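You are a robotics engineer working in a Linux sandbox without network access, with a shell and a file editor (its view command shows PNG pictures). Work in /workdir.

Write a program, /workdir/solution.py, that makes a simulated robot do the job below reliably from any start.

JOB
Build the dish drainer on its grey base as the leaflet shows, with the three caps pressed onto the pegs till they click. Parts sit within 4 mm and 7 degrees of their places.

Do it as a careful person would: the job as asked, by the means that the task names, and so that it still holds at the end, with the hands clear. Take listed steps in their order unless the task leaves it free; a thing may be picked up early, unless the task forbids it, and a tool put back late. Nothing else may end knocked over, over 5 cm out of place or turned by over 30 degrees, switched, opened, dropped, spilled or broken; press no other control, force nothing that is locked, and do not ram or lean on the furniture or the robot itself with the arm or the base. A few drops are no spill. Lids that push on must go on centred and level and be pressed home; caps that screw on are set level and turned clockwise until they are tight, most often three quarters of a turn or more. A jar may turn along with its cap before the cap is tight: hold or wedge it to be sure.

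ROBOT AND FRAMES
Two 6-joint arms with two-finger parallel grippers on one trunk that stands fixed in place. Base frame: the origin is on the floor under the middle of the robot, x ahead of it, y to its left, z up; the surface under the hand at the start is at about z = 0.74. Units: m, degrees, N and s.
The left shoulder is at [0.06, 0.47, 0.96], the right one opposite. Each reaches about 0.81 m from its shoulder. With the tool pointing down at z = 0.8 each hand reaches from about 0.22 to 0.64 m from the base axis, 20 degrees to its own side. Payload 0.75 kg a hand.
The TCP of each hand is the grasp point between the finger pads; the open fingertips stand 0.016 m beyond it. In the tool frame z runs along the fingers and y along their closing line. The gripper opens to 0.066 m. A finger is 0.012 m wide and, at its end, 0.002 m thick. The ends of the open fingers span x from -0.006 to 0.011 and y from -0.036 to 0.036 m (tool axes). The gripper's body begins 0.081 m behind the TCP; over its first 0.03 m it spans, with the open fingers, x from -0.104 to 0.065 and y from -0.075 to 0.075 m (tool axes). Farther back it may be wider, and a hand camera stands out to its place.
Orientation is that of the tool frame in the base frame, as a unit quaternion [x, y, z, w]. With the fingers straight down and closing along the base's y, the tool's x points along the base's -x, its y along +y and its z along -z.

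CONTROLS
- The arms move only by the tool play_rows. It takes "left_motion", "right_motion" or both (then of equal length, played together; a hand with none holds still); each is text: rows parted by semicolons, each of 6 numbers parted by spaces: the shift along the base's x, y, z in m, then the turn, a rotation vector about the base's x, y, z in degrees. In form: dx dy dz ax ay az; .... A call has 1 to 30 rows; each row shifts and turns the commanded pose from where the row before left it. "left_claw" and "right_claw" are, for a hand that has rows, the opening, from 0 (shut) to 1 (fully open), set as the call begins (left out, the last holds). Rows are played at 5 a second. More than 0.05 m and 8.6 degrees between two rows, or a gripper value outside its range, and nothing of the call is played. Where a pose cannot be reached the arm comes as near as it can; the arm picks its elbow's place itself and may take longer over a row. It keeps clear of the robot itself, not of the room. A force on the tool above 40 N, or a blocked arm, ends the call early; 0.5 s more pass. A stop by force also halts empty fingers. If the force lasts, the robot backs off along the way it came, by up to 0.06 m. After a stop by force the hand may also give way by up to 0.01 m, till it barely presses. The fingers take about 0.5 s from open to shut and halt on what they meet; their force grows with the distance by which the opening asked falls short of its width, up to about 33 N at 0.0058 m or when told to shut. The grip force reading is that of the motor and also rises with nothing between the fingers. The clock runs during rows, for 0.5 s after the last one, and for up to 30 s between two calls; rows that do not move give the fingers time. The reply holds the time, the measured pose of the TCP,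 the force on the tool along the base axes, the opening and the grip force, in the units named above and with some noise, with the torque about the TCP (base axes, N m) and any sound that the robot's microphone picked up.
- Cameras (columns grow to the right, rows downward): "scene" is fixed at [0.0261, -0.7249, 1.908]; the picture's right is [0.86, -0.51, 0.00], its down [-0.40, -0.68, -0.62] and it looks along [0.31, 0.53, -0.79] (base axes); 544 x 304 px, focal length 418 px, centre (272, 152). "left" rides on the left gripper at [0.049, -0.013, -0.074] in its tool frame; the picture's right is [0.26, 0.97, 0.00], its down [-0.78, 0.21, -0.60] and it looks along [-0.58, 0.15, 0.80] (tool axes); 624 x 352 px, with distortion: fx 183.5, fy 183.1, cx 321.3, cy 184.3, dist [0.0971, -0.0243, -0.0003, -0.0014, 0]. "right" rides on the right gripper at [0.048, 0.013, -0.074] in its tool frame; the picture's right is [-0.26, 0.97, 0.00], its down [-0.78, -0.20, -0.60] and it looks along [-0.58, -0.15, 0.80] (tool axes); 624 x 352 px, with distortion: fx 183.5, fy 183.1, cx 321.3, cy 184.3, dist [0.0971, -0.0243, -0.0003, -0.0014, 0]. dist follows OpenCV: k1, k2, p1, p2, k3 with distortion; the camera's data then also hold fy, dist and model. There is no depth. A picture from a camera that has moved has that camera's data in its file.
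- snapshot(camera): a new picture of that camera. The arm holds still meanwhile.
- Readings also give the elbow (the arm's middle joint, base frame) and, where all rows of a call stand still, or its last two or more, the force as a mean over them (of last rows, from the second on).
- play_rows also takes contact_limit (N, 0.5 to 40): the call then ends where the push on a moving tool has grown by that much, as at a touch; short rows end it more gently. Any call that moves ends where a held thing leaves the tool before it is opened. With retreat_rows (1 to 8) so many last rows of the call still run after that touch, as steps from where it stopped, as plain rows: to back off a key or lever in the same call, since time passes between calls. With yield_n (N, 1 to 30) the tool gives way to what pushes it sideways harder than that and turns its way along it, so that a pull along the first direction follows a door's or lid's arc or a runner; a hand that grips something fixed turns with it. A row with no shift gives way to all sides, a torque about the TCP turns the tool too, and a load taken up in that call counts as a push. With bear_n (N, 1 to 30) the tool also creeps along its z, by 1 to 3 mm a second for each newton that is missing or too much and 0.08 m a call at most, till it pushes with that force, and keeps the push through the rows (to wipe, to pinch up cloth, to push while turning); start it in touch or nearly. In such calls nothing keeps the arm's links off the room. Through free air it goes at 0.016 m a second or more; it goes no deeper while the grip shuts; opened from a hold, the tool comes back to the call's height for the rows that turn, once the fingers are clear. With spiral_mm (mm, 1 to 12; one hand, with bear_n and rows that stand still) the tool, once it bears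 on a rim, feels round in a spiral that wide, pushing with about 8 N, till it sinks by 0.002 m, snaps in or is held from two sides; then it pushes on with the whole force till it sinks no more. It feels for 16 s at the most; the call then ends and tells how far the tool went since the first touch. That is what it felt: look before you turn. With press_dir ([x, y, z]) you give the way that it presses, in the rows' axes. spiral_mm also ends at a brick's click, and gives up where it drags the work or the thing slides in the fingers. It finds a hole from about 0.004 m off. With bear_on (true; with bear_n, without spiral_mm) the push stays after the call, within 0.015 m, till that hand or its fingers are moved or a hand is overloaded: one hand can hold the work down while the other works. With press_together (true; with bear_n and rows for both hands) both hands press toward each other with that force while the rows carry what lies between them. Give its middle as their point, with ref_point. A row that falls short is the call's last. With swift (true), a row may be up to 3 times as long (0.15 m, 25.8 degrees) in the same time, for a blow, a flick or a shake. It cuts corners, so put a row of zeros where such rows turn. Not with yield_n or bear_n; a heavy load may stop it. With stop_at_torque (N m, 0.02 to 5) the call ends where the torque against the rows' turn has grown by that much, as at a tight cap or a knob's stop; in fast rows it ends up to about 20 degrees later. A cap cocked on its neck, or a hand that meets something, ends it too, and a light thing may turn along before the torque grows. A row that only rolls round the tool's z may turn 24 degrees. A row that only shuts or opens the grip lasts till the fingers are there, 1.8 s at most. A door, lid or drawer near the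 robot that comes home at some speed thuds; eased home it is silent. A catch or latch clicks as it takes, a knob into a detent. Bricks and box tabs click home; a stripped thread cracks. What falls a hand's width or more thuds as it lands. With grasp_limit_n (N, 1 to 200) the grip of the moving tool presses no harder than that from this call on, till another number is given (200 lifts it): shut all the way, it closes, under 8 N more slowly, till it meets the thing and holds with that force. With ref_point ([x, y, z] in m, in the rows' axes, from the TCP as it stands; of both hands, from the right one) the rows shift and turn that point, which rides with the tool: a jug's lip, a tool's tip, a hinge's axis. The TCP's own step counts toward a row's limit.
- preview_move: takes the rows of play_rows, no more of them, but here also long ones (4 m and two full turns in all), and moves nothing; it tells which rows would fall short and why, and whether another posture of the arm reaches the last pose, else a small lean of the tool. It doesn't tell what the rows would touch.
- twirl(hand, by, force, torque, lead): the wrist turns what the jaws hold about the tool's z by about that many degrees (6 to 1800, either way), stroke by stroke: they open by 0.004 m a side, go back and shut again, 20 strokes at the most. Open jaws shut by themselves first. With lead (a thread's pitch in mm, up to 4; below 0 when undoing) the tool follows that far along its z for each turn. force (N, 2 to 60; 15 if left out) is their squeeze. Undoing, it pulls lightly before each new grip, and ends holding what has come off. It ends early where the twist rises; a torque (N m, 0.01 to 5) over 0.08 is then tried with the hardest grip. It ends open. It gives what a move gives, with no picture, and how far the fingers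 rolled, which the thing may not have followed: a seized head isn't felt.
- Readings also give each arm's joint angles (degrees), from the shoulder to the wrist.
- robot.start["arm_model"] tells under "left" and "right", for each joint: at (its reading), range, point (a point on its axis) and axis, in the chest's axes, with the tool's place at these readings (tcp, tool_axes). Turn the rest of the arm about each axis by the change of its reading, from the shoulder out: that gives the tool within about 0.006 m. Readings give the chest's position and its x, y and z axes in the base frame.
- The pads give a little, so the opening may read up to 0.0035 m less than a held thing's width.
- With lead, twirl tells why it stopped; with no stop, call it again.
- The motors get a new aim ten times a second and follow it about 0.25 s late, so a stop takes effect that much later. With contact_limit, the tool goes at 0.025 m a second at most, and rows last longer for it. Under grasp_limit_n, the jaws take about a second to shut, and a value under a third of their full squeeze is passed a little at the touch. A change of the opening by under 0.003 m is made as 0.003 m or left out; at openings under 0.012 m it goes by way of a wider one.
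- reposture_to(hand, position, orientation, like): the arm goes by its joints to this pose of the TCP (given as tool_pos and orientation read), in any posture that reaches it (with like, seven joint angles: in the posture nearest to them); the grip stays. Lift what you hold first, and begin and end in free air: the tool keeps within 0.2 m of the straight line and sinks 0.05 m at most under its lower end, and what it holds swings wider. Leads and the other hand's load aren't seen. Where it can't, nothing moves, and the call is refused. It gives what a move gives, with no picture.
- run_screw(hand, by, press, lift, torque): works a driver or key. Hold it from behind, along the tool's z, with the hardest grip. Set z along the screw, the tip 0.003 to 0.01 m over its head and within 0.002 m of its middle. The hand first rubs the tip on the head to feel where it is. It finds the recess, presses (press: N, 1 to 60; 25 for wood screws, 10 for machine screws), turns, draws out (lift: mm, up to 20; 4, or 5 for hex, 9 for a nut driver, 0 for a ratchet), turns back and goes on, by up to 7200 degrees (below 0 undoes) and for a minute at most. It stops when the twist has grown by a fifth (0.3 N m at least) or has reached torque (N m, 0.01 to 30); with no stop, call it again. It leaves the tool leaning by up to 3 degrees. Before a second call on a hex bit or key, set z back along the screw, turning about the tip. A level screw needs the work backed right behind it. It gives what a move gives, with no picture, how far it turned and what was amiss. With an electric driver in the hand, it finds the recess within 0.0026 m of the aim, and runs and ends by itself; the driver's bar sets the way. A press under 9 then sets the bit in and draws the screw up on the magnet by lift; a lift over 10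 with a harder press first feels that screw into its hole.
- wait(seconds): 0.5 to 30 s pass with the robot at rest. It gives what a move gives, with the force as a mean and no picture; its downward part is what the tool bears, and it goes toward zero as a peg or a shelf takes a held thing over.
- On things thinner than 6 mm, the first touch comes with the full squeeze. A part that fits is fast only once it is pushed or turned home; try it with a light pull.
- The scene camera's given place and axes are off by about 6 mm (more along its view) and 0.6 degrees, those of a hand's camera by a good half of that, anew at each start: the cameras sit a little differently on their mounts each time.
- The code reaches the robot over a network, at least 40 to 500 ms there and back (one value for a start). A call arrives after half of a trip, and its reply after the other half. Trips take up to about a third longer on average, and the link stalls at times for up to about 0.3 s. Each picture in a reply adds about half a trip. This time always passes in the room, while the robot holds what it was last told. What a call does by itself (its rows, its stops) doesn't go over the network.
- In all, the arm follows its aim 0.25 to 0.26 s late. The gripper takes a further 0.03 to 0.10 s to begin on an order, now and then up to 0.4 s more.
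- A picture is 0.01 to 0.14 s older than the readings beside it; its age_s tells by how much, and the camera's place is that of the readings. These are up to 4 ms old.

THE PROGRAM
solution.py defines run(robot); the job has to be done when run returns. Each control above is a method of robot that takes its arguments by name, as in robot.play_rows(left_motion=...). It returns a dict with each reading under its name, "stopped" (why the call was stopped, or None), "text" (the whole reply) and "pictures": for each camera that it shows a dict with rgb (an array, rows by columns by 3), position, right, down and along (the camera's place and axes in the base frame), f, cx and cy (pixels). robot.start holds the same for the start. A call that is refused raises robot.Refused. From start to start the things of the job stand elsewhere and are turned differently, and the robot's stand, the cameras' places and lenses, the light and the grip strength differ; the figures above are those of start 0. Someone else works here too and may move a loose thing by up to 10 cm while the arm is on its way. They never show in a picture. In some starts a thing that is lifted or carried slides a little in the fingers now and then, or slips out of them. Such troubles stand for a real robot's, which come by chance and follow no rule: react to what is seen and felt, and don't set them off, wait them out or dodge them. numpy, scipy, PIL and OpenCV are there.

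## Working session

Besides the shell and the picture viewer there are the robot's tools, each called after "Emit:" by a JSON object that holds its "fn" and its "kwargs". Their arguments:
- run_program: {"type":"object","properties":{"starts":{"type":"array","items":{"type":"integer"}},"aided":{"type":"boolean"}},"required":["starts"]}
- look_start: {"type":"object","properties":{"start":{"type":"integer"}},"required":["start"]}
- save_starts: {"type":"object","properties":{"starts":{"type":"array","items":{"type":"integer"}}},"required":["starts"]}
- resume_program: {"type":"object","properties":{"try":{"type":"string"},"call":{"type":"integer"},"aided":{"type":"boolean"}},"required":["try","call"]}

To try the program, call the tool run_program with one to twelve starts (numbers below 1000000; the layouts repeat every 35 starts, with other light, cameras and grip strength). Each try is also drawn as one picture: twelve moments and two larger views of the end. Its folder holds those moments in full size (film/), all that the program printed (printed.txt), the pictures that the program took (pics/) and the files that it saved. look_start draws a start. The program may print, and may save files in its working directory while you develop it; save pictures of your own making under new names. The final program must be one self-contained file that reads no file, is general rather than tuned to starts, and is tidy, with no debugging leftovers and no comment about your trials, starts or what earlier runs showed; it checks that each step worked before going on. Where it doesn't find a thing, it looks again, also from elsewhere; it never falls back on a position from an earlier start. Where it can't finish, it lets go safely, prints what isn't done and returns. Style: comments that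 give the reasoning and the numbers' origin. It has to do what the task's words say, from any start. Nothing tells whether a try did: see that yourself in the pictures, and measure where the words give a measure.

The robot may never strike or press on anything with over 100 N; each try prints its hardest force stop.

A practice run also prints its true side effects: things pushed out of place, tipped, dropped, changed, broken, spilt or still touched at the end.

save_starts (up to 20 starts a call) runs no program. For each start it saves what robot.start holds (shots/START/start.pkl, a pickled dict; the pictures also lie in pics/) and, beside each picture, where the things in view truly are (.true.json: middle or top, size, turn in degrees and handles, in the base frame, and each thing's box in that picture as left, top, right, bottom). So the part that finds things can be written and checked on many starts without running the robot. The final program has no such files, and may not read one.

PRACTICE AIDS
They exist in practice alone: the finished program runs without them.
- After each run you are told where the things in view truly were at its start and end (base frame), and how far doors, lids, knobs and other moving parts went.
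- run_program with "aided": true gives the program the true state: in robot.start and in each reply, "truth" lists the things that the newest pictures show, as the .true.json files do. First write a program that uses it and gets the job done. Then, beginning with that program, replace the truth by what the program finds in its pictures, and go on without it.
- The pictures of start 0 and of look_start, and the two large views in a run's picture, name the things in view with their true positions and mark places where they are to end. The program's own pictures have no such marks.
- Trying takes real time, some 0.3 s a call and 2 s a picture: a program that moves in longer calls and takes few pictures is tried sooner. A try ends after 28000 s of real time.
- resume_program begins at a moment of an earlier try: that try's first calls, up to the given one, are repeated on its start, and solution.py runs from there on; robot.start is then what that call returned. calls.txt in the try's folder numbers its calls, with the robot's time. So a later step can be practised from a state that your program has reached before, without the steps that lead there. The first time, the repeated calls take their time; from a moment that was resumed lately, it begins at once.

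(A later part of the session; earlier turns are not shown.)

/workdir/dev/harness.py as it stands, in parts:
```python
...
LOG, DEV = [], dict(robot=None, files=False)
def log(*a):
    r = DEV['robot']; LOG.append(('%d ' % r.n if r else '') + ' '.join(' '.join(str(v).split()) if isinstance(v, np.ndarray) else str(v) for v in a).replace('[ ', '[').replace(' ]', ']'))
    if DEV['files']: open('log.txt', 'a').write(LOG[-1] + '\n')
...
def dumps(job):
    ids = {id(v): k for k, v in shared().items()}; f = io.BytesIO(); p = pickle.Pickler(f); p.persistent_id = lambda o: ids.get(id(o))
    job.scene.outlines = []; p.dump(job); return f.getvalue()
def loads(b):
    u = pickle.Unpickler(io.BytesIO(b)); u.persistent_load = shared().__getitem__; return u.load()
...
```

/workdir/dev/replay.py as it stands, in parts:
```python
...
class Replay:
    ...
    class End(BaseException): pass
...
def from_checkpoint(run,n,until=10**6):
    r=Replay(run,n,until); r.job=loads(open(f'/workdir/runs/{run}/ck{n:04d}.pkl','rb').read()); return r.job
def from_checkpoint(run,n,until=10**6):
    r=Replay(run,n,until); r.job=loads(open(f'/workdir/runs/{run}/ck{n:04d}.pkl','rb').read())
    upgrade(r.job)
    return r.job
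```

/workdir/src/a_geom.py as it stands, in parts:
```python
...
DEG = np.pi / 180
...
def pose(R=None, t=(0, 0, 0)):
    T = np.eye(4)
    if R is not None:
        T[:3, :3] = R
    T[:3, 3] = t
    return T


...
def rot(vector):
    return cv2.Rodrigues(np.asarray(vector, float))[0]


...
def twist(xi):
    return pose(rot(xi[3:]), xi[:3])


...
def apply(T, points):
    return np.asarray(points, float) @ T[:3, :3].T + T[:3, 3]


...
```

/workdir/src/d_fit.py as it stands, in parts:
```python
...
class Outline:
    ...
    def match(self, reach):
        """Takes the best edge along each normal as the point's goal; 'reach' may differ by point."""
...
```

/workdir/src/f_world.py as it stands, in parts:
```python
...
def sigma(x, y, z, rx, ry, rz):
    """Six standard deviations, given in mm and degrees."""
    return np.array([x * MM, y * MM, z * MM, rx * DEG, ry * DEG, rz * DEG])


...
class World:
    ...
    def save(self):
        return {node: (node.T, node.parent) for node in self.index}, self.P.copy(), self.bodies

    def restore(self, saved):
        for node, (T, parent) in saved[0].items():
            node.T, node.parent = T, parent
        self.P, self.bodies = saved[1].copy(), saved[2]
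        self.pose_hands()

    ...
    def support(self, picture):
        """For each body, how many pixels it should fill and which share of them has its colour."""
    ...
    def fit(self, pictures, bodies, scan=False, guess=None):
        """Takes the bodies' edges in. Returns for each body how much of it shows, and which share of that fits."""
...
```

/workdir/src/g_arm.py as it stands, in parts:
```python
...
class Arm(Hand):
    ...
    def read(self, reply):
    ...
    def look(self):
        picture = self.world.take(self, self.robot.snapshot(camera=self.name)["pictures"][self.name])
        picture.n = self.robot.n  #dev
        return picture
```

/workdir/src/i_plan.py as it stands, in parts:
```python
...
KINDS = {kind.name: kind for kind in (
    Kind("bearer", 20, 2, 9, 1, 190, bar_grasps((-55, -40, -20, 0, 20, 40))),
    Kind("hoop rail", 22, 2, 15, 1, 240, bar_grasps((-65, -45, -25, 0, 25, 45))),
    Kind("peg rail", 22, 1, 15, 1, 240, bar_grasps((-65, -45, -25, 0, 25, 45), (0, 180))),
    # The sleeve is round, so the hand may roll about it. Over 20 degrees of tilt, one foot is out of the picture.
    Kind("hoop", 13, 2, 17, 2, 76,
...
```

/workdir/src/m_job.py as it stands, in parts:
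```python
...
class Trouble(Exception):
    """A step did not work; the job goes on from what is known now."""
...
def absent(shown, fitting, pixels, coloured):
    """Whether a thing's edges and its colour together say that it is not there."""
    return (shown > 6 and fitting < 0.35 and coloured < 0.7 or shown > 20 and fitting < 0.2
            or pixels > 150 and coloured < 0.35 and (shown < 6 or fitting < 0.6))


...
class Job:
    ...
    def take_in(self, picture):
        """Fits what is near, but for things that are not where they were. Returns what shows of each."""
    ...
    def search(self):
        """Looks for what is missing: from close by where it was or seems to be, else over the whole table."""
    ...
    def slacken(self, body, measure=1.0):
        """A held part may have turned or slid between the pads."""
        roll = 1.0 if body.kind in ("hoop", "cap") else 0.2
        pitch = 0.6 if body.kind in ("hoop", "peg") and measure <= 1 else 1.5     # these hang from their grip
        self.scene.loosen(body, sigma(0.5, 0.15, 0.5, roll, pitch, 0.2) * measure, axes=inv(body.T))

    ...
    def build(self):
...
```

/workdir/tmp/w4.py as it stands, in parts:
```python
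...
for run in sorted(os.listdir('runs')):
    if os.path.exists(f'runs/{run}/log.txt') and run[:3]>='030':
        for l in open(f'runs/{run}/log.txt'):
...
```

```bash
cd /workdir; cut -c1-220 runs/043_start131/log.txt | head -70
```

```text
468 CK hoop t None
468 route hoop 5.0
468 PICK right hoop [0.511 -0.171 0.745] reach 0.520 lean 18 q456 -20 61 48
472    see [-0. 0.4 -0.1] hoop [-0. -0. -0. -0. 0. 0.] 18/0.88 c0.98 T(0 4 -0 y0.3 t0) tray T(0 3 0 y0.4 t0)
477    see [-0.2 0. 0.2] hoop [-0. -0. 0. -0. 0. 0.] 21/0.95 c0.97 T(0 4 0 y0.3 t0) tray T(0 3 0 y0.4 t0)
479    see [-0.2 -0.1 0.1] hoop [0. -0. 0. -0. 0. -0.] 22/0.91 c0.97 T(0 4 0 y0.3 t0) tray T(0 3 0 y0.4 t0)
482   shut 0.0099 [0.2 -0.2 -0.1 0.1 -0. 0.1]
484    see [0.1 0.2 0.1] hoop [-0.1 0.3 -0.2 0.2 -0.1 0.1] 10/0.85 c0.99 T(1 4 -0 y0.5 t0) tray T(0 3 0 y0.4 t0)
484 PLACE right hoop [0.298 0.091 0.768] reach 0.556 lean 18 q456 -4 58 -17
488    see [0.2 0.3 -0.1] hoop [-0. -0.1 0. -0.1 -0. -0.] 23/0.18 c1.00 T(-0 -8 1 y-2.7 t-14) tray T(0 3 0 y0.4 t0) ODD hoop 23/0.18 c764/1.00
488    WIDE [27.19 0.49] [7.1 -3. -0.2 -1.8 -4.6 -0.6]
490    see [-0.2 -0.1 -0.1] hoop [-0.2 -0. 0.2 -0.1 -0. -0.1] 21/0.60 c1.00 T(1 -5 1 y-3.0 t-11) tray T(0 3 0 y0.4 t0)
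490   show [0.007 -0.021 0.] 0.32 0.64
492    see [0.2 0. 0.2] hoop [0. -0. 0. -0. -0. -0.] 20/0.58 c1.00 T(1 -5 1 y-3.3 t-11) tray T(0 3 0 y0.4 t0)
492   show [-0.007 -0.021 0.] 0.33 0.55
495    see [0.1 0.1 -0.2] hoop [0. 0. 0. -0. -0. -0.] 16/0.71 c1.00 T(1 -5 1 y-3.2 t-10) tray T(0 3 0 y0.4 t0)
504   plunge [-0.4 -1.2 18.8] 1.3 2 [-0.2 -0.1 14.2] F [1.1 1. 2.9] sd [0.5 0.6 0.5 0.7] 
505   plunge [-0.4 -1.2 18.8] 1.3 2 [-0.6 0.7 7.] F [2.1 4.4 3.3] sd [0.5 0.6 0.5 0.7] 
506   down [-0.8 1.7 1.7] F [-1. -0.6 3.2]
507   down [-0.8 2.4 -0.7] F [0.8 2.9 3.5]
508    see [0.2 -0.1 0.3] hoop [0.1 0.1 0.1 0. -0.1 -0.] 17/0.64 c1.00 T(1 -4 1 y-3.2 t-11) tray T(0 3 0 y0.5 t0)
508   home [0.4 2.3 -1.] -0.7
512    see [0.2 -0.2 -0.] hoop [0. 0.1 0.1 -0.2 0. 0.2] 25/0.10 c0.00 T(-21 -26 29 y0.8 t-33) tray T(0 3 0 y0.5 t0) ODD hoop 25/0.10 c844/0.00
512 TROUBLE the hoop is not where it was 
512 CK trouble t None
513 SEARCH close ('hoop', array([0.298, 0.091, 0.768]))
526    see [0.3 -0.2 0.1] tray T(0 3 0 y0.5 t0)
526    see [0.1 0.1 -0.2] tray T(-0 3 0 y0.5 t0)
526    see [-0.1 -0. 0.] tray T(-0 3 0 y0.5 t0)
526    see [-0. 0.2 0.2] tray T(0 3 0 y0.5 t0)
526 CK search t None
526 confirm hoop [0.302 0.09  0.776]: 57 0.05 colour 0.09
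526 clues [(0.97, [0.288, 0.124, 0.897])]
526 confirm hoop [0.288 0.125 0.897]: 85 0.64 colour 1.00
526    holes 0.00 up -0.80
526 confirm hoop [0.302 0.124 0.906]: 88 0.70 colour 1.00
526    holes 0.00 up -0.90
526 confirm hoop [0.316 0.122 0.911]: 84 0.64 colour 1.00
526    holes 0.00 up -0.96
526 confirm hoop [0.331 0.121 0.914]: 86 0.59 colour 1.00
526    holes 0.00 up -0.99
526 confirm hoop [0.346 0.118 0.915]: 88 0.51 colour 1.00
526    holes 0.00 up -1.00
526 confirm hoop [0.363 0.117 0.912]: 95 0.46 colour 1.00
526    holes 0.00 up -0.97
526 confirm hoop [0.378 0.115 0.907]: 94 0.46 colour 1.00
526    holes 0.00 up -0.92
526 confirm hoop [0.392 0.114 0.9 ]: 90 0.51 colour 1.00
526    holes 0.00 up -0.83
526 confirm hoop [0.405 0.112 0.89]: 93 0.41 colour 1.00
526    holes 0.00 up -0.72
526 confirm hoop [0.415 0.111 0.878]: 95 0.42 colour 1.00
526    holes 0.00 up -0.59
526 confirm hoop [0.423 0.11  0.864]: 90 0.44 colour 1.00
526    holes 0.00 up -0.44
526 confirm hoop [0.429 0.109 0.849]: 91 0.46 colour 1.00
526    holes 0.00 up -0.28
526 confirm hoop [0.432 0.108 0.833]: 90 0.49 colour 1.00
526    holes 0.00 up -0.11
526 confirm hoop [0.432 0.108 0.817]: 86 0.48 colour 1.00
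526    holes 0.00 up 0.07
526 confirm hoop [0.43  0.107 0.802]: 91 0.49 colour 1.00
526    holes 0.00 up 0.24
526 confirm hoop [0.425 0.108 0.787]: 88 0.49 colour 1.00
526    holes 0.00 up 0.40
526 confirm hoop [0.417 0.108 0.773]: 90 0.49 colour 1.00
526    holes 0.00 up 0.55
526 confirm hoop [0.407 0.109 0.76]: 88 0.47 colour 1.00
526    holes 0.00 up 0.69
526 confirm hoop [0.395 0.11  0.75]: 86 0.49 colour 1.00
```

View /workdir/runs/043_start131/film.png

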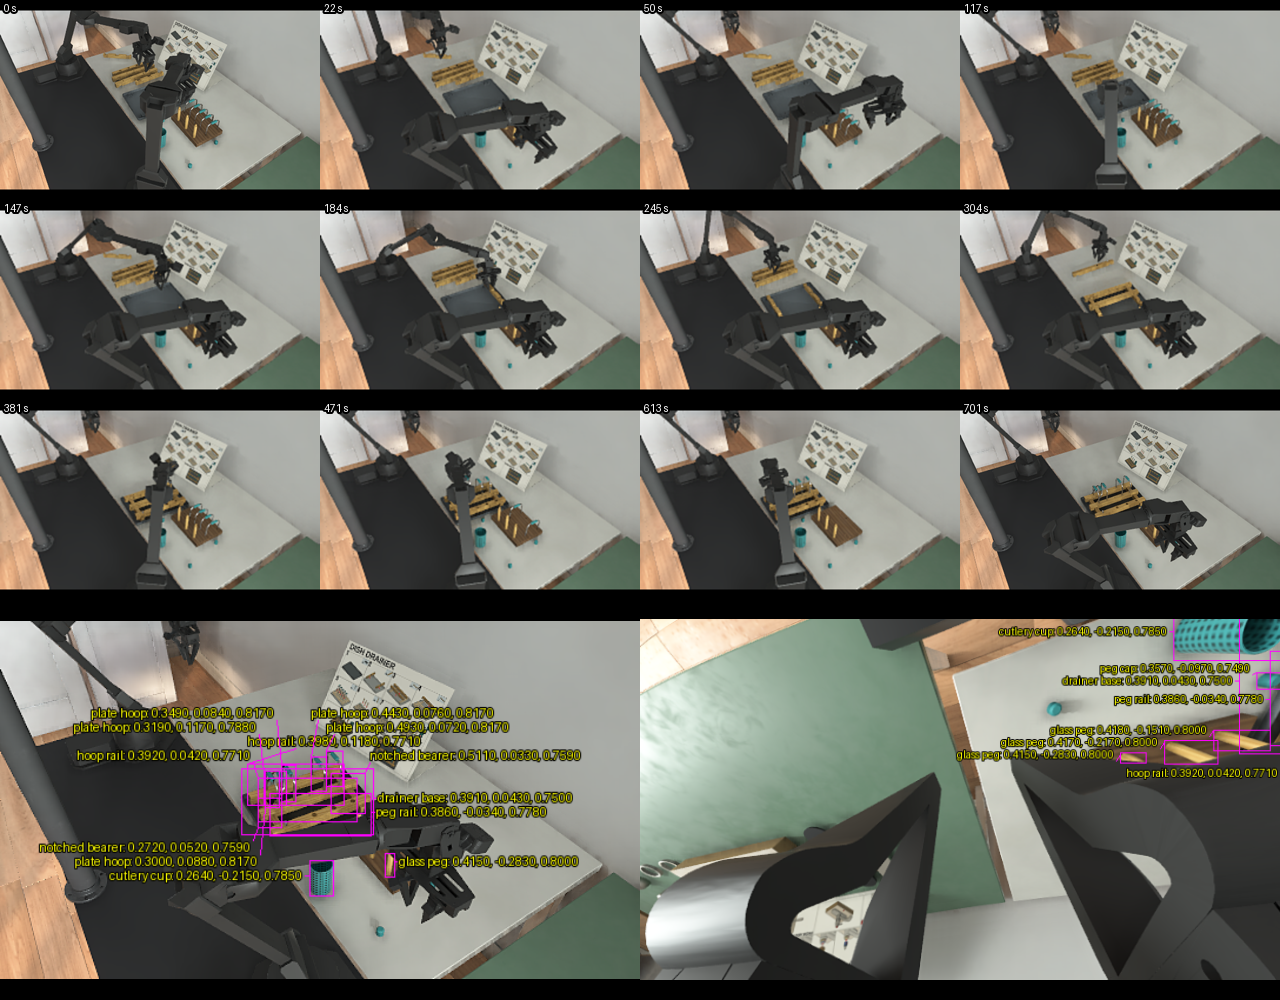

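```bash
cd /workdir/tmp; cat mont.py; ls ../runs/043_start131/ | head -30; python3 mont.py 043_start131 484 488 490 495 508 512
```

```text
import cv2,glob,sys,numpy as np
run=sys.argv[1]; ns=[int(a) for a in sys.argv[2:]]
fs=sorted(glob.glob(f'/workdir/runs/{run}/v*.jpg'))
pick=[min(fs,key=lambda f:abs(int(f[-8:-4])-n)) for n in ns]; print([f[-8:-4] for f in pick])
ims=[cv2.resize(cv2.imread(f),(624,352),interpolation=cv2.INTER_AREA) for f in pick]
if len(ims)%2: ims.append(ims[0]*0)
cv2.imwrite('/workdir/tmp/m.jpg',np.vstack([np.hstack(ims[i:i+2]) for i in range(0,len(ims),2)]))
calls.txt
ck0468.pkl
ck0512.pkl
ck0526.pkl
ck0556.pkl
film
film.png
log.pkl
log.txt
pics
printed.txt
solution.py
start.pkl
v0472.jpg
v0477.jpg
v0479.jpg
v0484.jpg
v0488.jpg
v0490.jpg
v0492.jpg
v0495.jpg
v0508.jpg
v0512.jpg
v0520.jpg
v0522.jpg
v0524.jpg
v0526.jpg
v0528.jpg
v0530.jpg
v0532.jpg
['0484', '0488', '0490', '0495', '0508', '0512']
```

View /workdir/tmp/m.jpg

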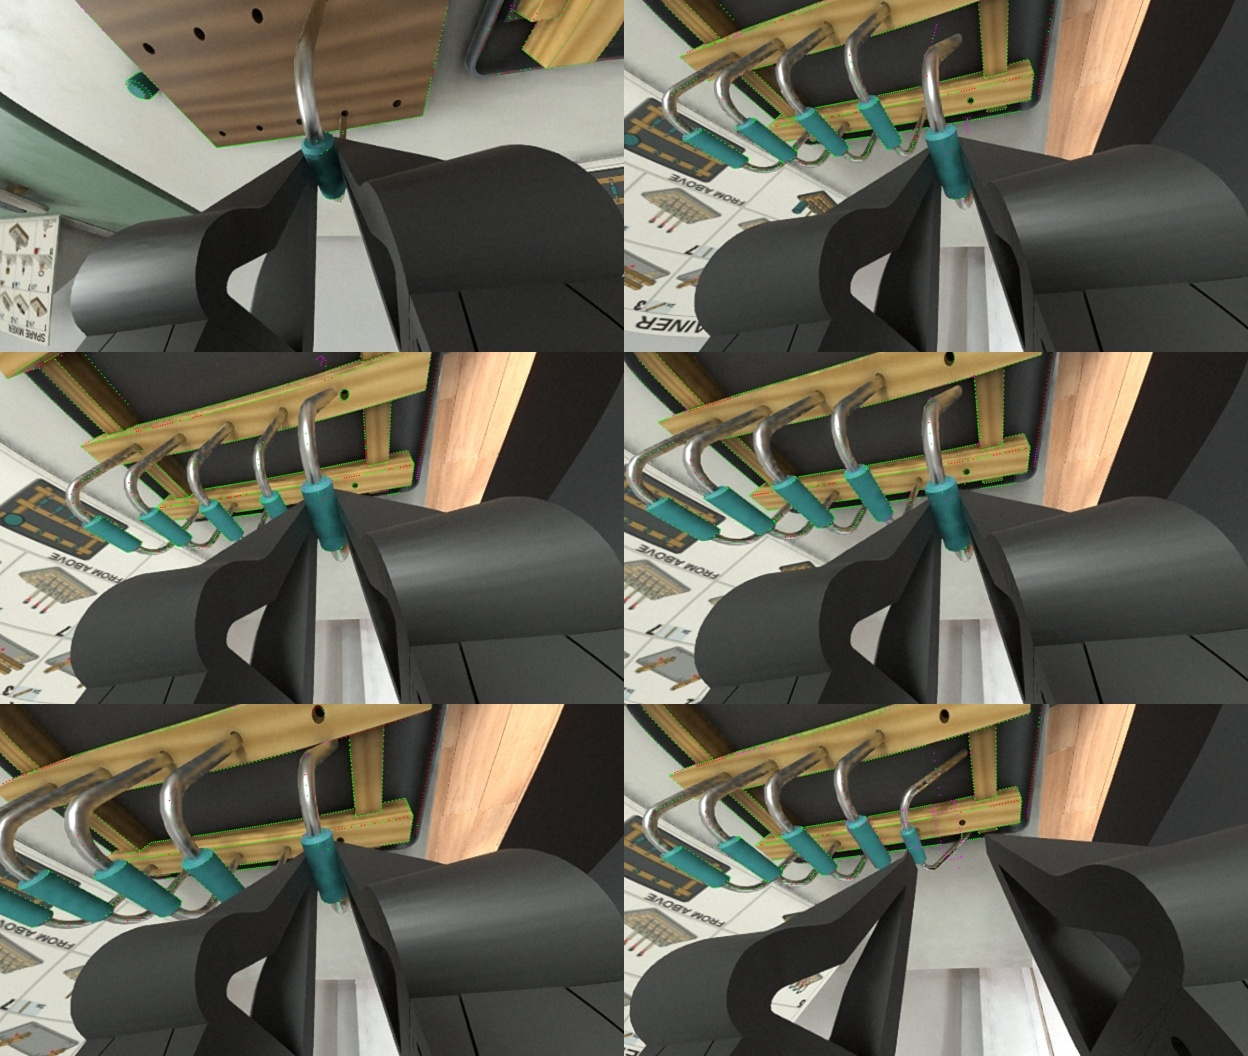

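```bash
cd /workdir; cat > tmp/held.py <<'E'
import glob,re,sys,numpy as np,collections
rows=collections.defaultdict(list)
for f in sorted(sum((glob.glob(f'/workdir/runs/{g}/log.txt') for g in sys.argv[1:]),[])):
    held=None; L=open(f).read().split('\n')
    for i,l in enumerate(L):
        m=re.match(r'\d+ PICK \w+ ([a-z ]+) \[',l)
        if m: kind=m.group(1); held=None
        if '  shut' in l: held=kind
        if '  home' in l or 'TROUBLE' in l or ' END' in l or '  down' in l or ' press' in l: held=None
        if held and '   see' in l:
            m=re.search(r'\] (\d+)/([\d.]+) c([\d.]+) T\((\S+) (\S+) (\S+) y(\S+) t(\S+)\)(?: tray T\((\S+) (\S+) (\S+))?',l)
            if m:
                v=[float(x) if x else np.nan for x in m.groups()]
                rows[held].append((f.split('/')[-2],int(l.split()[0]),*v,'WIDE' in L[i+1],L[i+1][:90] if 'WIDE' in L[i+1] else ''))
for k,R in rows.items():
    sh=np.array([r[3] for r in R]); n=np.array([r[2] for r in R])
    print(k,len(R),'shown',np.percentile(n,[5,50,95]),'share pct',np.percentile(sh,[1,3,10,25,50]).round(2))
    for r in R:
        if abs(r[9])>=3 or (k in('hoop','peg') and r[3]<0.6): print('   ',r[0],r[1],'%d/%.2f'%r[2:4],'d',np.round(np.array(r[5:8])-r[10:13]),'y',r[8],'t',r[9],r[-1][6:])
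E
python3 tmp/held.py '03[5-9]_*' '04*' | cut -c1-170 | head -120
```

```text
cap 671 shown [6. 6. 8.] share pct [0.   0.05 0.43 0.64 0.74]
    036_start58 955 6/1.00 d [-3.  4.  1.] y -0.0 t -3.0 
    036_start59 709 7/0.00 d [-1.  1.  1.] y 0.0 t -3.0  WIDE [8.92 0.56] [-0.6 -0.8 -2.1 0.3 1.6 0.6]
    036_start59 711 8/0.55 d [-2.  1.  0.] y 0.0 t -4.0 
    036_start59 713 8/0.57 d [-1.  0.  0.] y 0.0 t -3.0 
    036_start59 716 8/0.90 d [-1.  1. -1.] y 0.0 t -4.0 
    036_start63 604 7/0.22 d [ 2. -2.  6.] y 0.0 t -7.0 
    036_start63 607 7/0.15 d [-3. -3.  6.] y 0.0 t -6.0  WIDE [8.77 0.78] [-1. -0. -3. 1.5 3.7 0.3]
    036_start63 609 8/0.74 d [-3. -1.  4.] y 0.0 t -9.0 
    036_start63 612 8/0.60 d [-3. -1.  3.] y 0.0 t -10.0 
    036_start65 742 7/1.00 d [-2.  0.  0.] y 0.0 t -3.0 
    037_start101 740 7/0.00 d [-1.  3.  5.] y -0.0 t -8.0 
    037_start103 810 8/0.80 d [2. 1. 0.] y -0.0 t -3.0 
    037_start103 812 8/0.84 d [-1.  2.  1.] y -0.0 t -3.0 
    037_start103 815 8/0.84 d [ 2.  0. -0.] y -0.0 t -4.0 
    037_start103 830 9/0.73 d [3. 0. 1.] y -0.0 t -4.0 
    037_start103 832 9/0.75 d [1. 1. 1.] y -0.0 t -4.0  WIDE [11.39 0.92] [-2.3 1.4 0.5 0.9 2.4 -1.2]
    040_start109 655 6/0.93 d [0. 1. 1.] y -0.0 t -3.0 
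    040_start109 657 6/0.92 d [-1.  1.  0.] y -0.0 t -3.0 
    040_start110 757 6/0.79 d [-1.  2.  0.] y 0.0 t -3.0 
    040_start110 759 6/1.00 d [-1.  1.  0.] y 0.0 t -3.0 
    040_start114 796 7/0.00 d [-1.  0. -4.] y 0.0 t -3.0  WIDE [6.23 0.65] [-0.3 -2.7 1.8 -4.1 -0.3 0.8]
    040_start114 799 6/1.00 d [-2. -1. -0.] y 0.0 t -7.0 
    040_start114 801 5/0.92 d [ 0.  0. -0.] y 0.0 t -7.0 
    041_start120 1007 6/0.79 d [0. 1. 1.] y -0.0 t -3.0 
    041_start124 720 6/0.15 d [0. 2. 1.] y -0.0 t -6.0  WIDE [6.75 0.72] [0. 0.2 -1.5 0.1 0.3 0.2]
    041_start124 722 6/0.82 d [ 1.  3. -1.] y -0.0 t -3.0 
    041_start124 725 6/0.82 d [ 0.  3. -1.] y -0.0 t -6.0 
    041_start124 740 7/0.87 d [ 1.  2. -1.] y -0.0 t -7.0 
    041_start124 742 8/0.82 d [ 1.  1. -1.] y -0.0 t -6.0 
    041_start124 745 7/0.91 d [ 1.  2. -1.] y -0.0 t -7.0 
    041_start125 80 7/0.93 d [0. 1. 0.] y -0.0 t -3.0 
    041_start125 82 7/0.93 d [1. 1. 0.] y -0.0 t -3.0 
    041_start128 905 7/0.84 d [-1.  2. -1.] y 0.0 t -4.0 
    041_start128 907 6/0.83 d [-1.  3. -1.] y 0.0 t -4.0 
    041_start128 910 6/0.92 d [-1.  2. -0.] y 0.0 t -5.0 
    041_start128 919 7/0.81 d [-2.  2. -0.] y 0.0 t -5.0 
    041_start128 921 7/1.00 d [-2.  2. -0.] y 0.0 t -4.0 
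    042_start130 833 6/0.71 d [ 0.  1. -1.] y 0.0 t -3.0 
    042_start133 716 7/0.68 d [ 1.  1. -1.] y 0.0 t -3.0 
    042_start133 718 7/0.91 d [ 0.  1. -1.] y 0.0 t -3.0 
    042_start133 721 7/0.83 d [ 1.  0. -0.] y 0.0 t -3.0 
    042_start134 628 6/0.90 d [ 0.  1. -0.] y 0.0 t -4.0 
    042_start135 753 9/0.61 d [-4.  1. -2.] y 0.0 t -3.0 
    042_start135 758 9/0.55 d [ 0.  1. -1.] y 0.0 t -3.0 
    042_start136 799 7/0.13 d [ 0.  0. -5.] y 0.0 t -3.0 
    042_start136 804 5/0.93 d [ 1.  2. -1.] y 0.0 t -4.0 
    042_start136 807 5/0.92 d [ 1.  1. -1.] y 0.0 t -7.0 
bearer 507 shown [34. 44. 71.] share pct [0.55 0.6  0.71 0.8  0.88]
    036_start67 143 54/0.63 d [ 0.  1. -2.] y 0.2 t -3.0 
    036_start67 152 51/0.64 d [ 0. -0. -1.] y -0.5 t -3.0 
    036_start67 154 53/0.68 d [ 1.  0. -1.] y -0.1 t -3.0 
    042_start134 82 68/0.60 d [-3.  0. -1.] y -0.0 t -3.0 WIDE [70.44 0.86] [-2.7 -0.4 1.7 -0. -2.1 0.3]
hoop rail 366 shown [35. 47. 52.] share pct [0.34 0.4  0.49 0.57 0.76]
    037_start88 197 47/0.45 d [-1. -0.  4.] y 0.2 t -4.0  WIDE [46.79 0.92] [-1.2 -0. -3.5 -0. 4. -0.1]
    037_start88 254 43/0.40 d [0. 0. 4.] y -0.2 t -5.0  WIDE [44.41 0.98] [-1.5 0.1 -3.5 0.4 4.5 0.]
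    037_start93 200 45/0.27 d [1. 0. 4.] y 0.7 t -4.0  WIDE [45.44 0.62] [-1. 0.1 -3.9 0.1 4.3 -0.]
    042_start136 193 46/0.28 d [1. 2. 3.] y -0.0 t -3.0  WIDE [45.79 0.62] [-0.8 0.1 -2.6 0.2 2.8 0.1]
peg rail 226 shown [25.   41.   49.75] share pct [0.29 0.47 0.54 0.66 0.85]
    036_start59 295 40/0.36 d [-1.  1.  3.] y -0.4 t -4.0  WIDE [40.33 0.71] [-0.5 -0.4 -3. 0.3 3.2 -0.3]
    041_start118 293 44/0.17 d [0. 2. 6.] y 0.1 t -5.0  WIDE [40.51 0.47] [-1. -0.3 -6.4 -0.2 5.3 -0.1]
    041_start124 333 47/0.06 d [1. 3. 5.] y -0.1 t -5.0  WIDE [39.19 0.59] [0.5 -0.4 -5.5 1. 4.2 -0.7]
hoop 1312 shown [ 5. 16. 23.] share pct [0.33 0.55 0.73 0.84 0.91]
    036_start57 352 5/0.45 d [ 0.  0. -1.] y -0.5 t -0.0 
    036_start58 492 18/0.37 d [0. 0. 0.] y 0.9 t -1.0  WIDE [19.79 0.92] [0. 2.2 0.3 1.4 0. 0.5]
    036_start58 567 17/0.38 d [ 0.  3. -0.] y 0.9 t -3.0  WIDE [18.64 0.99] [-0.3 -4.7 0.5 -2.9 0.3 -0.]
    036_start59 362 6/0.23 d [ 0.  1. -2.] y 0.1 t -1.0  WIDE [7.2 1.] [4.9 1. 1.1 0.7 -2.2 -0.6]
    036_start59 401 20/0.53 d [-2.  3.  0.] y 0.0 t -3.0  WIDE [20.19 0.98] [0.9 -4.5 0. -2.8 -0.3 -0.2]
    036_start61 407 20/0.58 d [ 0.  2. -0.] y 2.0 t -2.0  WIDE [20.4 0.95] [-0.3 1.1 -0. 0.8 0.3 -0.7]
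    036_start62 391 9/0.59 d [-4. -2. -1.] y -0.7 t -0.0  WIDE [10.15 0.92] [-0.3 0. 0.5 -0.1 0.6 -0.2]
    036_start63 332 19/0.31 d [ 2.  1. -1.] y 0.2 t -3.0  WIDE [17.74 0.95] [0.5 4.4 1.2 2.5 -0.5 0.5]
    036_start66 420 6/1.00 d [ 1.  0. -0.] y 0.3 t -4.0 
    036_start66 424 18/0.61 d [-1. -4. -0.] y 0.5 t -5.0  WIDE [19.98 0.86] [0.4 7. 0.5 4.3 -0.4 -0.1]
    036_start66 524 10/0.56 d [-6.  2. -1.] y 2.3 t -9.0 
    036_start66 528 18/0.43 d [-6.  1.  0.] y 1.6 t -9.0  WIDE [24.57 0.82] [13.5 -0.2 0.6 -0.4 -9.2 -1.5]
    036_start67 317 11/0.20 d [-1.  0.  1.] y -0.4 t -2.0  WIDE [11.6 0.59] [2.2 -1.9 -0.3 -0.8 -1.1 0.2]
    036_start67 325 23/0.58 d [ 0. -1.  0.] y -0.8 t 0.0 
    036_start67 357 7/0.00 d [-2.  1. -0.] y -0.5 t 0.0  WIDE [7.31 0.52] [1.1 -0.4 0.1 -0.1 -0. 0.1]
    037_start101 473 18/0.48 d [1. 4. 0.] y 1.1 t -4.0  WIDE [17.21 0.95] [-1.6 -6.8 0.6 -4.2 0.8 -0.2]
    037_start103 406 6/0.59 d [1. 3. 0.] y -2.2 t -1.0 
    037_start103 447 10/0.51 d [-12.  -4.  -1.] y -1.4 t -2.0 
    037_start87 480 12/0.59 d [-1. -3. -0.] y -1.0 t 0.0 
    039_start12 252 39/0.48 d [ 3.  3. 16.] y 2.3 t 26.0 
    039_start12 256 25/0.74 d [  4. -16.  -4.] y -6.0 t -23.0 
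    039_start12 259 36/0.51 d [  3. -15.  -4.] y -5.9 t -26.0 
    039_start12 263 22/0.46 d [ 11. -25. -12.] y -17.6 t -43.0  WIDE [26.5 0.56] [-0.7 -0.8 -0.3 -1.2 -0.4 -1.5]
    039_start12 266 36/0.44 d [ 10. -24. -12.] y -19.0 t -43.0 
    039_start12 268 36/0.40 d [ 11. -24. -12.] y -19.2 t -45.0  WIDE [33.1 0.66] [-0.2 -2.9 0.2 0.4 -0.8 11.6]
    039_start12 272 26/0.56 d [  6. -31. -14.] y -8.6 t -47.0  WIDE [25.94 0.77] [1.1 2. 0.4 1.5 -0.6 5.3]
    040_start105 300 7/0.47 d [ 2.  1. -1.] y 0.4 t -1.0  WIDE [10.16 0.73] [0. -0.1 -0.2 -0.5 0.1 -0.2]
    040_start105 309 8/0.59 d [-2.  1.  0.] y -0.0 t 0.0 
    040_start105 335 10/0.55 d [1. 1. 0.] y 0.6 t -1.0 
    040_start108 258 8/0.56 d [0. 1. 0.] y -1.3 t -0.0 
    040_start109 312 5/0.18 d [-2.  0. -0.] y -0.7 t -0.0  WIDE [5.51 0.87] [-1.2 -1.3 -0.5 -1.2 0.4 -0.1]
    040_start109 484 5/0.00 d [-1.  1. -3.] y -0.8 t -2.0 
    040_start109 486 11/0.50 d [-1.  0. -2.] y 0.1 t -0.0 
    040_start109 488 9/0.42 d [-2.  0. -3.] y 0.0 t -0.0 
    040_start109 491 5/0.00 d [-1.  1. -3.] y 0.1 t -1.0 
    040_start110 535 5/0.57 d [-1.  0.  1.] y -0.1 t -1.0 
    040_start111 510 18/0.13 d [-9. -1. -0.] y 2.9 t -15.0  WIDE [24.22 0.88] [22.3 0.3 1.3 0.3 -14.3 -2.1]
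    040_start114 335 4/0.51 d [ 2.  1. -1.] y -0.2 t 0.0 
    040_start115 402 14/0.56 d [2. 2. 1.] y -0.9 t -3.0  WIDE [16.65 0.72] [1.1 -3.6 -0.5 -2.5 -0.2 -0.1]
    041_start117 376 5/0.00 d [ 1.  0. -3.] y 0.8 t -2.0  WIDE [6.19 0.88] [5.8 -1.9 2.2 -1.2 -3. 0.]
    041_start117 378 15/0.53 d [0. 1. 0.] y 1.3 t -0.0  WIDE [17.22 0.86] [-1.9 -2.2 0.4 -1.4 1.3 -0.5]
    041_start117 381 5/0.55 d [ 0.  0. -0.] y 0.7 t 0.0 
    041_start118 365 12/0.06 d [ 0.  2. -3.] y -0.4 t -2.0  WIDE [11. 0.91] [1.3 -2. 2. -0.6 0.6 0.3]
    041_start118 468 9/0.58 d [-1.  1. -0.] y -0.3 t 0.0 
    041_start118 477 7/0.58 d [-1.  1.  0.] y 0.3 t 0.0 
    041_start119 505 18/0.42 d [-1. -1. -0.] y -0.0 t -2.0  WIDE [18.27 0.9] [-1.4 -1.7 0.7 -1.2 0.6 -0.7]
    041_start121 339 6/0.56 d [0. 0. 0.] y -0.1 t 0.0 
    041_start121 359 6/0.57 d [-1.  0.  0.] y -0.2 t 0.0 
    041_start124 385 8/0.06 d [2. 1. 1.] y 1.0 t -2.0  WIDE [5.82 0.91] [-0.4 -1.8 -1.4 -2.1 0.1 -0.3]
    041_start128 359 12/0.55 d [ 0. -1.  0.] y 0.3 t 0.0 
    041_start128 362 19/0.56 d [-3.  2. -1.] y 1.3 t -2.0  WIDE [19.69 0.92] [-3. -1.2 1.7 -1. 1.4 -0.7]
    041_start128 459 8/0.42 d [ 0.  1. -1.] y 1.4 t 1.0  WIDE [8.61 0.94] [3.1 -2. 0.5 -1.2 -1.7 0.4]
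    041_start132 270 10/0.56 d [ 1.  0. -0.] y 0.7 t -0.0 
    042_start130 482 5/0.45 d [ 1.  1. -1.] y -0.1 t 0.0 
    042_start131 484 7/0.57 d [-6.  0.  1.] y -0.8 t -10.0  WIDE [11.85 0.79] [9.2 1.7 -0.1 1.1 -6.4 1.4]
    042_start131 488 19/0.53 d [-2. -6.  0.] y -0.5 t -8.0  WIDE [23.43 0.75] [10.3 6.6 1. 3.9 -7.3 1.8]
    042_start131 490 23/0.71 d [-4.  0.  1.] y 1.1 t -4.0 
```

```bash
cd /workdir; cat dev/replay.py; python3 tmp/held.py '03[5-9]_*' '04*' | cut -c1-150 | sed -n '121,200p'
```

```text
import sys,glob,os; sys.path.insert(0,'/workdir'); os.chdir('/workdir')
for f in sorted(glob.glob('/workdir/src/[a-y]_*.py'))+['dev/harness.py']: exec(compile(open(f).read(),f,'exec'))
from tools import *
def picture_data(f):
    d=json.load(open(f.replace('.png','.json'))); d['rgb']=cv2.imread(f)[...,::-1].copy(); return d
class Replay:
    class Refused(Exception): pass
    class End(BaseException): pass
    def __init__(s,run,after=0,until=10**6):
        s.log=[l for l in pickle.load(open(f'/workdir/runs/{run}/log.pkl','rb'))]; s.i=0; s.n=after; s.last={}; s.truth=[]
        s.start=pickle.load(open(f'/workdir/runs/{run}/start.pkl','rb')) if os.path.exists(f'/workdir/runs/{run}/start.pkl') else None
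        snaps=[l[0] for l in s.log if l[1]=='snapshot']
        files=sorted([f for f in glob.glob(f'/workdir/runs/{run}/pics/*.png') if '/000_' not in f and 'scene' not in f],key=lambda f:int(f.split('/')[-1].split('_')[0]))
        s.files=dict(zip(snaps,files if len(files)<=len(snaps) or s.log[0][0]==1 else files[-len(snaps):]))
        s.log=[l for l in s.log if after<l[0]<=until]; DEV['robot']=s; s.prev=None
    def __getattr__(s,name):
        if name.startswith('__'): raise AttributeError(name)
        def call(**kw):
            skipped=None
            while True:
                if s.i>=len(s.log): raise Replay.End()
                n,what,k,r=s.log[s.i]
                if what==name or what=='snapshot': break
                s.i+=1; skipped=r
            if skipped is not None:
                for arm in s.job.arms.values(): arm.read(skipped)
                s.prev=skipped
            if what!=name: return s.prev
            s.i+=1; r=dict(r); s.n=n; s.last=r
            if name=='snapshot': r['pictures']={k['camera']:picture_data(s.files[n])}; s.truth=r.get('truth',[])
            else: s.prev=r
            return r
        return call
def from_checkpoint(run,n,until=10**6):
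    r=Replay(run,n,until); r.job=loads(open(f'/workdir/runs/{run}/ck{n:04d}.pkl','rb').read()); return r.job
def from_checkpoint(run,n,until=10**6):
    r=Replay(run,n,until); r.job=loads(open(f'/workdir/runs/{run}/ck{n:04d}.pkl','rb').read())
    upgrade(r.job)
    return r.job
    042_start131 492 23/0.72 d [-5. -2.  1.] y 1.3 t -3.0 
    042_start131 495 15/0.78 d [-5. -1.  1.] y 0.6 t -4.0 
    042_start131 510 15/0.68 d [-4. -1.  0.] y 0.7 t -4.0  WIDE [14.89 0.98] [6. 0.5 -0.2 0.3 -3.9 1.2]
    042_start131 512 21/0.69 d [-3.  1.  0.] y 1.6 t -6.0 
    042_start131 514 20/0.74 d [-4.  1.  0.] y 2.0 t -6.0 
    042_start131 517 21/0.69 d [-4.  1.  0.] y 1.7 t -5.0 
    042_start134 297 10/0.50 d [ 3.  2. -0.] y 0.1 t 0.0 
    042_start134 332 5/0.59 d [-2.  3.  0.] y 2.2 t -7.0 
    042_start134 336 17/0.63 d [-2.  4.  1.] y 3.1 t -7.0 
    042_start134 338 19/0.27 d [-3.  4.  1.] y 3.1 t -7.0  WIDE [20.95 0.63] [1.9 -11.6 0.5 -7.6 -1.2 -1.9]
    042_start134 343 10/0.83 d [ 0. -1.  1.] y 1.2 t -4.0 
    042_start134 349 13/0.70 d [0. 1. 1.] y 1.1 t -3.0  WIDE [14.25 0.92] [2.8 1.2 -0.2 0.6 -1.8 -0.8]
    042_start136 406 18/0.52 d [ 0. -1.  0.] y 0.5 t -2.0  WIDE [20.42 0.82] [2.6 5. 0.1 3.1 -1.6 -0.2]
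    042_start136 426 18/0.57 d [1. 3. 0.] y 0.5 t -2.0  WIDE [18.43 0.95] [-1.1 -3.4 0.3 -2.1 0.6 0.]
    042_start137 270 5/0.32 d [-1.  1.  0.] y -0.2 t 0.0 
    042_start137 307 8/0.49 d [-1.  1. -0.] y -0.7 t 1.0 
    043_start131 488 23/0.18 d [ -0. -11.   1.] y -2.7 t -14.0  WIDE [27.19 0.49] [7.1 -3. -0.2 -1.8 -4.6 -0.6]
    043_start131 490 21/0.60 d [ 1. -8.  1.] y -3.0 t -11.0 
    043_start131 492 20/0.58 d [ 1. -8.  1.] y -3.3 t -11.0 
    043_start131 495 16/0.71 d [ 1. -8.  1.] y -3.2 t -10.0 
peg 738 shown [17. 24. 29.] share pct [0.25 0.34 0.54 0.65 0.81]
    036_start57 494 29/0.52 d [-1.  0. -0.] y 0.0 t 0.0 
    036_start57 572 27/0.55 d [-1. -1. -2.] y -0.0 t 0.0 
    036_start58 628 29/0.56 d [3. 0. 0.] y 0.0 t -0.0 
    036_start58 632 22/0.59 d [-2.  2.  1.] y 0.0 t -0.0 
    036_start58 637 21/0.55 d [-1.  2.  1.] y 0.0 t 0.0 
    036_start58 699 29/0.51 d [ 3.  1. -1.] y -0.0 t 0.0  WIDE [30.13 0.67] [1.6 -1.2 0.9 -0.5 -0.6 -0.]
    036_start58 778 28/0.44 d [ 3.  0. -1.] y 0.0 t 0.0 
    036_start60 605 25/0.25 d [ 0.  1. -0.] y -0.0 t -1.0  WIDE [26.54 0.57] [2. -2. 1.3 -1.2 -1.2 -0.]
    036_start60 611 20/0.58 d [0. 1. 1.] y -0.0 t -1.0 
    036_start60 670 26/0.36 d [ 1. -2.  0.] y 0.0 t 1.0  WIDE [28.27 0.63] [-1.3 1.1 0.4 -0.7 0.2 0.]
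    036_start60 674 19/0.43 d [0. 0. 3.] y 0.0 t 1.0  WIDE [19.91 0.65] [-0.9 1.5 -2.4 1.4 1. -0.]
    036_start60 739 28/0.49 d [0. 0. 1.] y -0.0 t 0.0 
    036_start64 583 29/0.58 d [-2.  0.  0.] y -0.0 t 3.0 
    036_start65 551 26/0.52 d [-2.  1.  1.] y -0.0 t -1.0 
    036_start65 553 24/0.50 d [-1.  0.  2.] y -0.0 t -1.0  WIDE [23.59 0.67] [0. 0.3 -0.6 -0.6 0.1 0.]
    036_start65 558 22/0.56 d [0. 2. 1.] y -0.0 t 1.0 
    036_start65 694 28/0.53 d [-5.  0.  2.] y 0.0 t 1.0 
    036_start65 698 28/0.52 d [-1.  1.  3.] y 0.0 t 0.0 
    036_start66 557 30/0.63 d [ 2. -2.  1.] y 0.0 t 3.0 
    036_start66 561 25/0.72 d [0. 4. 1.] y 0.0 t -4.0  WIDE [24.4 0.92] [0.5 0.2 -0.5 1.3 -2.6 0.]
    036_start67 516 25/0.14 d [ 0. -3. -2.] y -0.0 t 1.0  WIDE [23.47 0.57] [-1.8 1.1 1.7 0.3 -0.1 -0.1]
    037_start101 509 30/0.51 d [3. 1. 0.] y 0.0 t 1.0 
    037_start101 567 28/0.55 d [4. 3. 1.] y 0.0 t -0.0  WIDE [28.7 0.72] [0.3 -0.6 0. -0.5 -0.1 0.]
    037_start101 604 28/0.33 d [ 5.  1. -1.] y 0.0 t 1.0  WIDE [28.66 0.64] [-0.3 0.2 0.4 0.6 0.4 -0.]
    037_start103 593 29/0.51 d [-9.  0.  0.] y -0.0 t 1.0 
    037_start103 683 29/0.57 d [-10.  -2.   0.] y -0.0 t 1.0 
    037_start103 729 28/0.31 d [-9. -5.  0.] y -0.0 t 3.0  WIDE [29.48 0.53] [-0.4 -0.3 0.6 0.3 -0.6 0.]
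    037_start104 504 29/0.12 d [0. 2. 0.] y 0.0 t -1.0  WIDE [28.36 0.72] [1.4 -1.1 1.4 -1.1 -1.1 -0.]
    037_start106 701 22/0.58 d [0. 0. 0.] y -0.0 t 0.0 
    037_start106 716 23/0.55 d [0. 0. 1.] y -0.0 t 0.0 
    037_start106 718 22/0.57 d [0. 1. 0.] y -0.0 t 0.0 
    037_start85 681 29/0.48 d [ 1.  2. -0.] y 0.0 t 0.0  WIDE [28.54 0.63] [2.1 0.6 -0. 0.4 -1.2 -0.]
    037_start85 685 21/0.48 d [ 0.  1. -1.] y 0.0 t -1.0 
    037_start85 692 18/0.37 d [ 0.  1. -1.] y -0.0 t -1.0  WIDE [19.4 0.58] [-2.2 -0.3 0.4 -0.5 1.8 0.]
    037_start85 694 26/0.49 d [0. 2. 0.] y -0.0 t -1.0  WIDE [26.62 0.67] [0.4 -0.4 0.6 -0.7 0.6 0.]
    037_start85 707 27/0.63 d [-1.  0.  2.] y -0.0 t -3.0 
    037_start85 709 27/0.63 d [0. 1. 2.] y -0.0 t -3.0 
    037_start85 712 21/0.58 d [-1.  0.  2.] y -0.0 t -3.0 
    037_start85 726 27/0.68 d [0. 0. 3.] y -0.0 t -5.0 
    037_start85 728 29/0.69 d [0. 0. 3.] y -0.0 t -5.0 
    037_start85 731 22/0.66 d [0. 0. 3.] y -0.0 t -5.0 
    037_start85 737 23/0.70 d [0. 0. 3.] y -0.0 t -5.0 
    037_start85 739 27/0.69 d [ 0. -1.  3.] y -0.0 t -5.0 
    037_start85 742 22/0.65 d [ 0. -1.  4.] y -0.0 t -5.0 
    037_start85 748 23/0.66 d [0. 0. 3.] y -0.0 t -5.0 
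    037_start85 750 27/0.63 d [0. 0. 3.] y -0.0 t -5.0 
    037_start85 753 22/0.70 d [0. 0. 3.] y -0.0 t -5.0 
    037_start85 768 23/0.71 d [ 1. -1.  2.] y -0.0 t -3.0 
    037_start85 770 27/0.65 d [0. 0. 2.] y -0.0 t -3.0 
    037_start85 772 26/0.65 d [ 0. -1.  3.] y -0.0 t -3.0 
    037_start85 775 22/0.69 d [0. 0. 3.] y -0.0 t -4.0 
    037_start85 787 23/0.50 d [0. 0. 3.] y -0.0 t -1.0  WIDE [23.9 0.75] [-1.7 -0.8 -0. -1.2 2.3 0.1]
    037_start85 791 29/0.66 d [1. 0. 3.] y -0.0 t -3.0 
    037_start85 794 21/0.79 d [ 0. -2.  4.] y -0.0 t -3.0 
    037_start85 855 26/0.44 d [ 1.  0. -1.] y -0.0 t 0.0 
    037_start85 896 26/0.55 d [2. 0. 0.] y 0.0 t 0.0 
    037_start87 543 29/0.36 d [-2. -2. -0.] y -0.0 t 0.0 
    037_start87 607 26/0.59 d [-3. -1. -1.] y -0.0 t 1.0 
    037_start91 555 28/0.45 d [-8. -3. -2.] y -0.0 t 1.0 
```

```bash
cd /workdir; cat > tmp/b1.py <<'E'
# collect states with held parts
from sv import *
import re
os.makedirs('tmp/bench',exist_ok=True)
kind=sys.argv[1]; per=int(sys.argv[2]); runs=sys.argv[3:]
old=Job.see
for run in runs:
    cks=[int(l.split()[0]) for l in open(f'runs/{run}/log.txt') if re.match(r'\d+ CK %s t'%kind,l)]
    allck=[int(l.split()[0]) for l in open(f'runs/{run}/log.txt') if re.match(r'\d+ CK ',l)]
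    for ck in cks[::-1][::2][:per]:
        nxt=min([c for c in allck if c>ck]+[ck+90])
        try: job=from_checkpoint(run,ck,nxt)
        except Exception as e: print(run,ck,repr(e)); continue
        count=[0]
        def see(self,arm,body,*needed):
            p=old(self,arm,body,*needed)
            if body is self.load[arm]:
                count[0]+=1
                self.bench=(arm,body,p); open(f'tmp/bench/{kind.replace(" ","")}_{run}_{p.n}_{count[0]}.pkl','wb').write(dumps(self)); del self.bench
                if count[0]>=3: raise Replay.End()
            return p
        Job.see=see
        try: job.build()
        except Replay.End: pass
        except Exception as e: print(run,ck,repr(e))
E
export OMP_NUM_THREADS=1; cd tmp; R1="042_start126 042_start127 042_start129 042_start130 042_start133"; R2="042_start134 042_start135 042_start136 042_start137 042_start151"
(python3 b1.py hoop 2 $R1; python3 b1.py peg 1 $R1; python3 b1.py "hoop rail" 1 $R1;  python3 b1.py cap 1 $R1) > b1a.txt 2>&1 &
(python3 b1.py hoop 2 $R2; python3 b1.py peg 1 $R2; python3 b1.py bearer 1 $R2; python3 b1.py cup 1 $R2) > b1b.txt 2>&1; wait; cat b1a.txt b1b.txt; ls bench | cut -d_ -f1 | uniq -c; du -sh bench
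```

```text
     15 bearer
     15 cap
     15 cup
     60 hoop
     15 hooprail
     30 peg
1.8G	bench
```

```bash
cd /workdir; cat > tmp/b2.py <<'E'
from sv import *
import collections
kind=sys.argv[1]; variant=sys.argv[2]; trials=int(sys.argv[3]); big=float(sys.argv[4]) if len(sys.argv)>4 else 1
if variant!='src': exec(open(f'tmp/{variant}.py').read())
class Rb: n=0; last={}; truth=[]
DEV['robot']=Rb(); res=collections.defaultdict(list); t=time.time()
for f in sorted(glob.glob(f'tmp/bench/{kind}_*.pkl')):
    job=loads(open(f,'rb').read()); arm,body,p=job.bench; sc=job.scene; arm.look=lambda:p
    ref=body.T; base=sc.save(); rnd=np.random.default_rng(sum(f.encode())); feet=KINDS[body.kind].feet
    for k in range(trials):
        sc.restore(base); job.slacken(body); LOG.clear()
        xi=rnd.uniform(-1,1,6)*dict(hoop=sigma(3,0,3,7,17,2),peg=sigma(3,0,4,1,15,0),cap=sigma(2,0,3,5,15,0),cup=sigma(4,0,5,1,12,0)).get(kind,sigma(12,0,3,0,8,0))*big
        body.T=twist(xi)@ref
        try: job.see(arm,body); e=np.linalg.norm(apply(body.T,feet)-apply(ref,feet),axis=1).max()*1000
        except Trouble: e=999
        res[f[-5]].append(e)
        if e>4 and '-v' in sys.argv: print(f[10:],(xi*U).round(0),'%.1f'%e,[l[:40] for l in LOG if 'WIDE' in l][-1:])
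for k,E in sorted(res.items()):
    E=np.array(E); print(kind,variant,'look',k,'n',len(E),'<2: %.2f  2-4: %.2f  4-8: %.2f  >8: %.2f trouble %.2f'%((E<2).mean(),((E>=2)&(E<4)).mean(),((E>=4)&(E<8)).mean(),((E>=8)&(E<999)).mean(),(E==999).mean()))
print('%.2f s each'%((time.time()-t)/sum(map(len,res.values()))))
E
cat > tmp/v1.py <<'E'
TRIES=[(6,0),(6,8),(6,-8),(6,16),(6,-16),(18,0),(30,0)]
GOOD=0.8
def see(self, arm, body, *needed):
    scene, picture = self.scene, arm.look()
    seen = self.take_in(picture)
    start = best = scene.save(); merit = 1.05 * np.prod(seen[body][:2]) + 3
    for measure, turn in TRIES:
        scene.restore(start)
        body.T = pose(rot([0, turn * DEG, 0])) @ body.T
        self.slacken(body, measure)
        wide = scene.fit([picture], [body], scan=True)[body]
        if np.prod(wide) > merit:
            log("   WIDE", np.round(wide, 2), measure, turn)
            merit, best, seen[body] = np.prod(wide)+1, scene.save(), (*wide, *scene.support(picture)[body])
        if seen[body][1] > GOOD: break
    scene.restore(best)
    if absent(*seen[body]): raise Trouble()
Job.see=see
E
export OMP_NUM_THREADS=1; cd tmp; python3 b2.py hoop src 3 > o1.txt 2>&1 & python3 b2.py hoop v1 3 > o2.txt 2>&1; wait; cat o1.txt o2.txt
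```

```text
hoop src look 1 n 60 <2: 0.03  2-4: 0.08  4-8: 0.27  >8: 0.62 trouble 0.00
hoop src look 2 n 60 <2: 0.25  2-4: 0.15  4-8: 0.12  >8: 0.48 trouble 0.00
hoop src look 3 n 60 <2: 0.38  2-4: 0.08  4-8: 0.27  >8: 0.27 trouble 0.00
0.55 s each
hoop v1 look 1 n 60 <2: 0.05  2-4: 0.12  4-8: 0.32  >8: 0.52 trouble 0.00
hoop v1 look 2 n 60 <2: 0.42  2-4: 0.18  4-8: 0.12  >8: 0.28 trouble 0.00
hoop v1 look 3 n 60 <2: 0.63  2-4: 0.12  4-8: 0.20  >8: 0.05 trouble 0.00
0.67 s each
```

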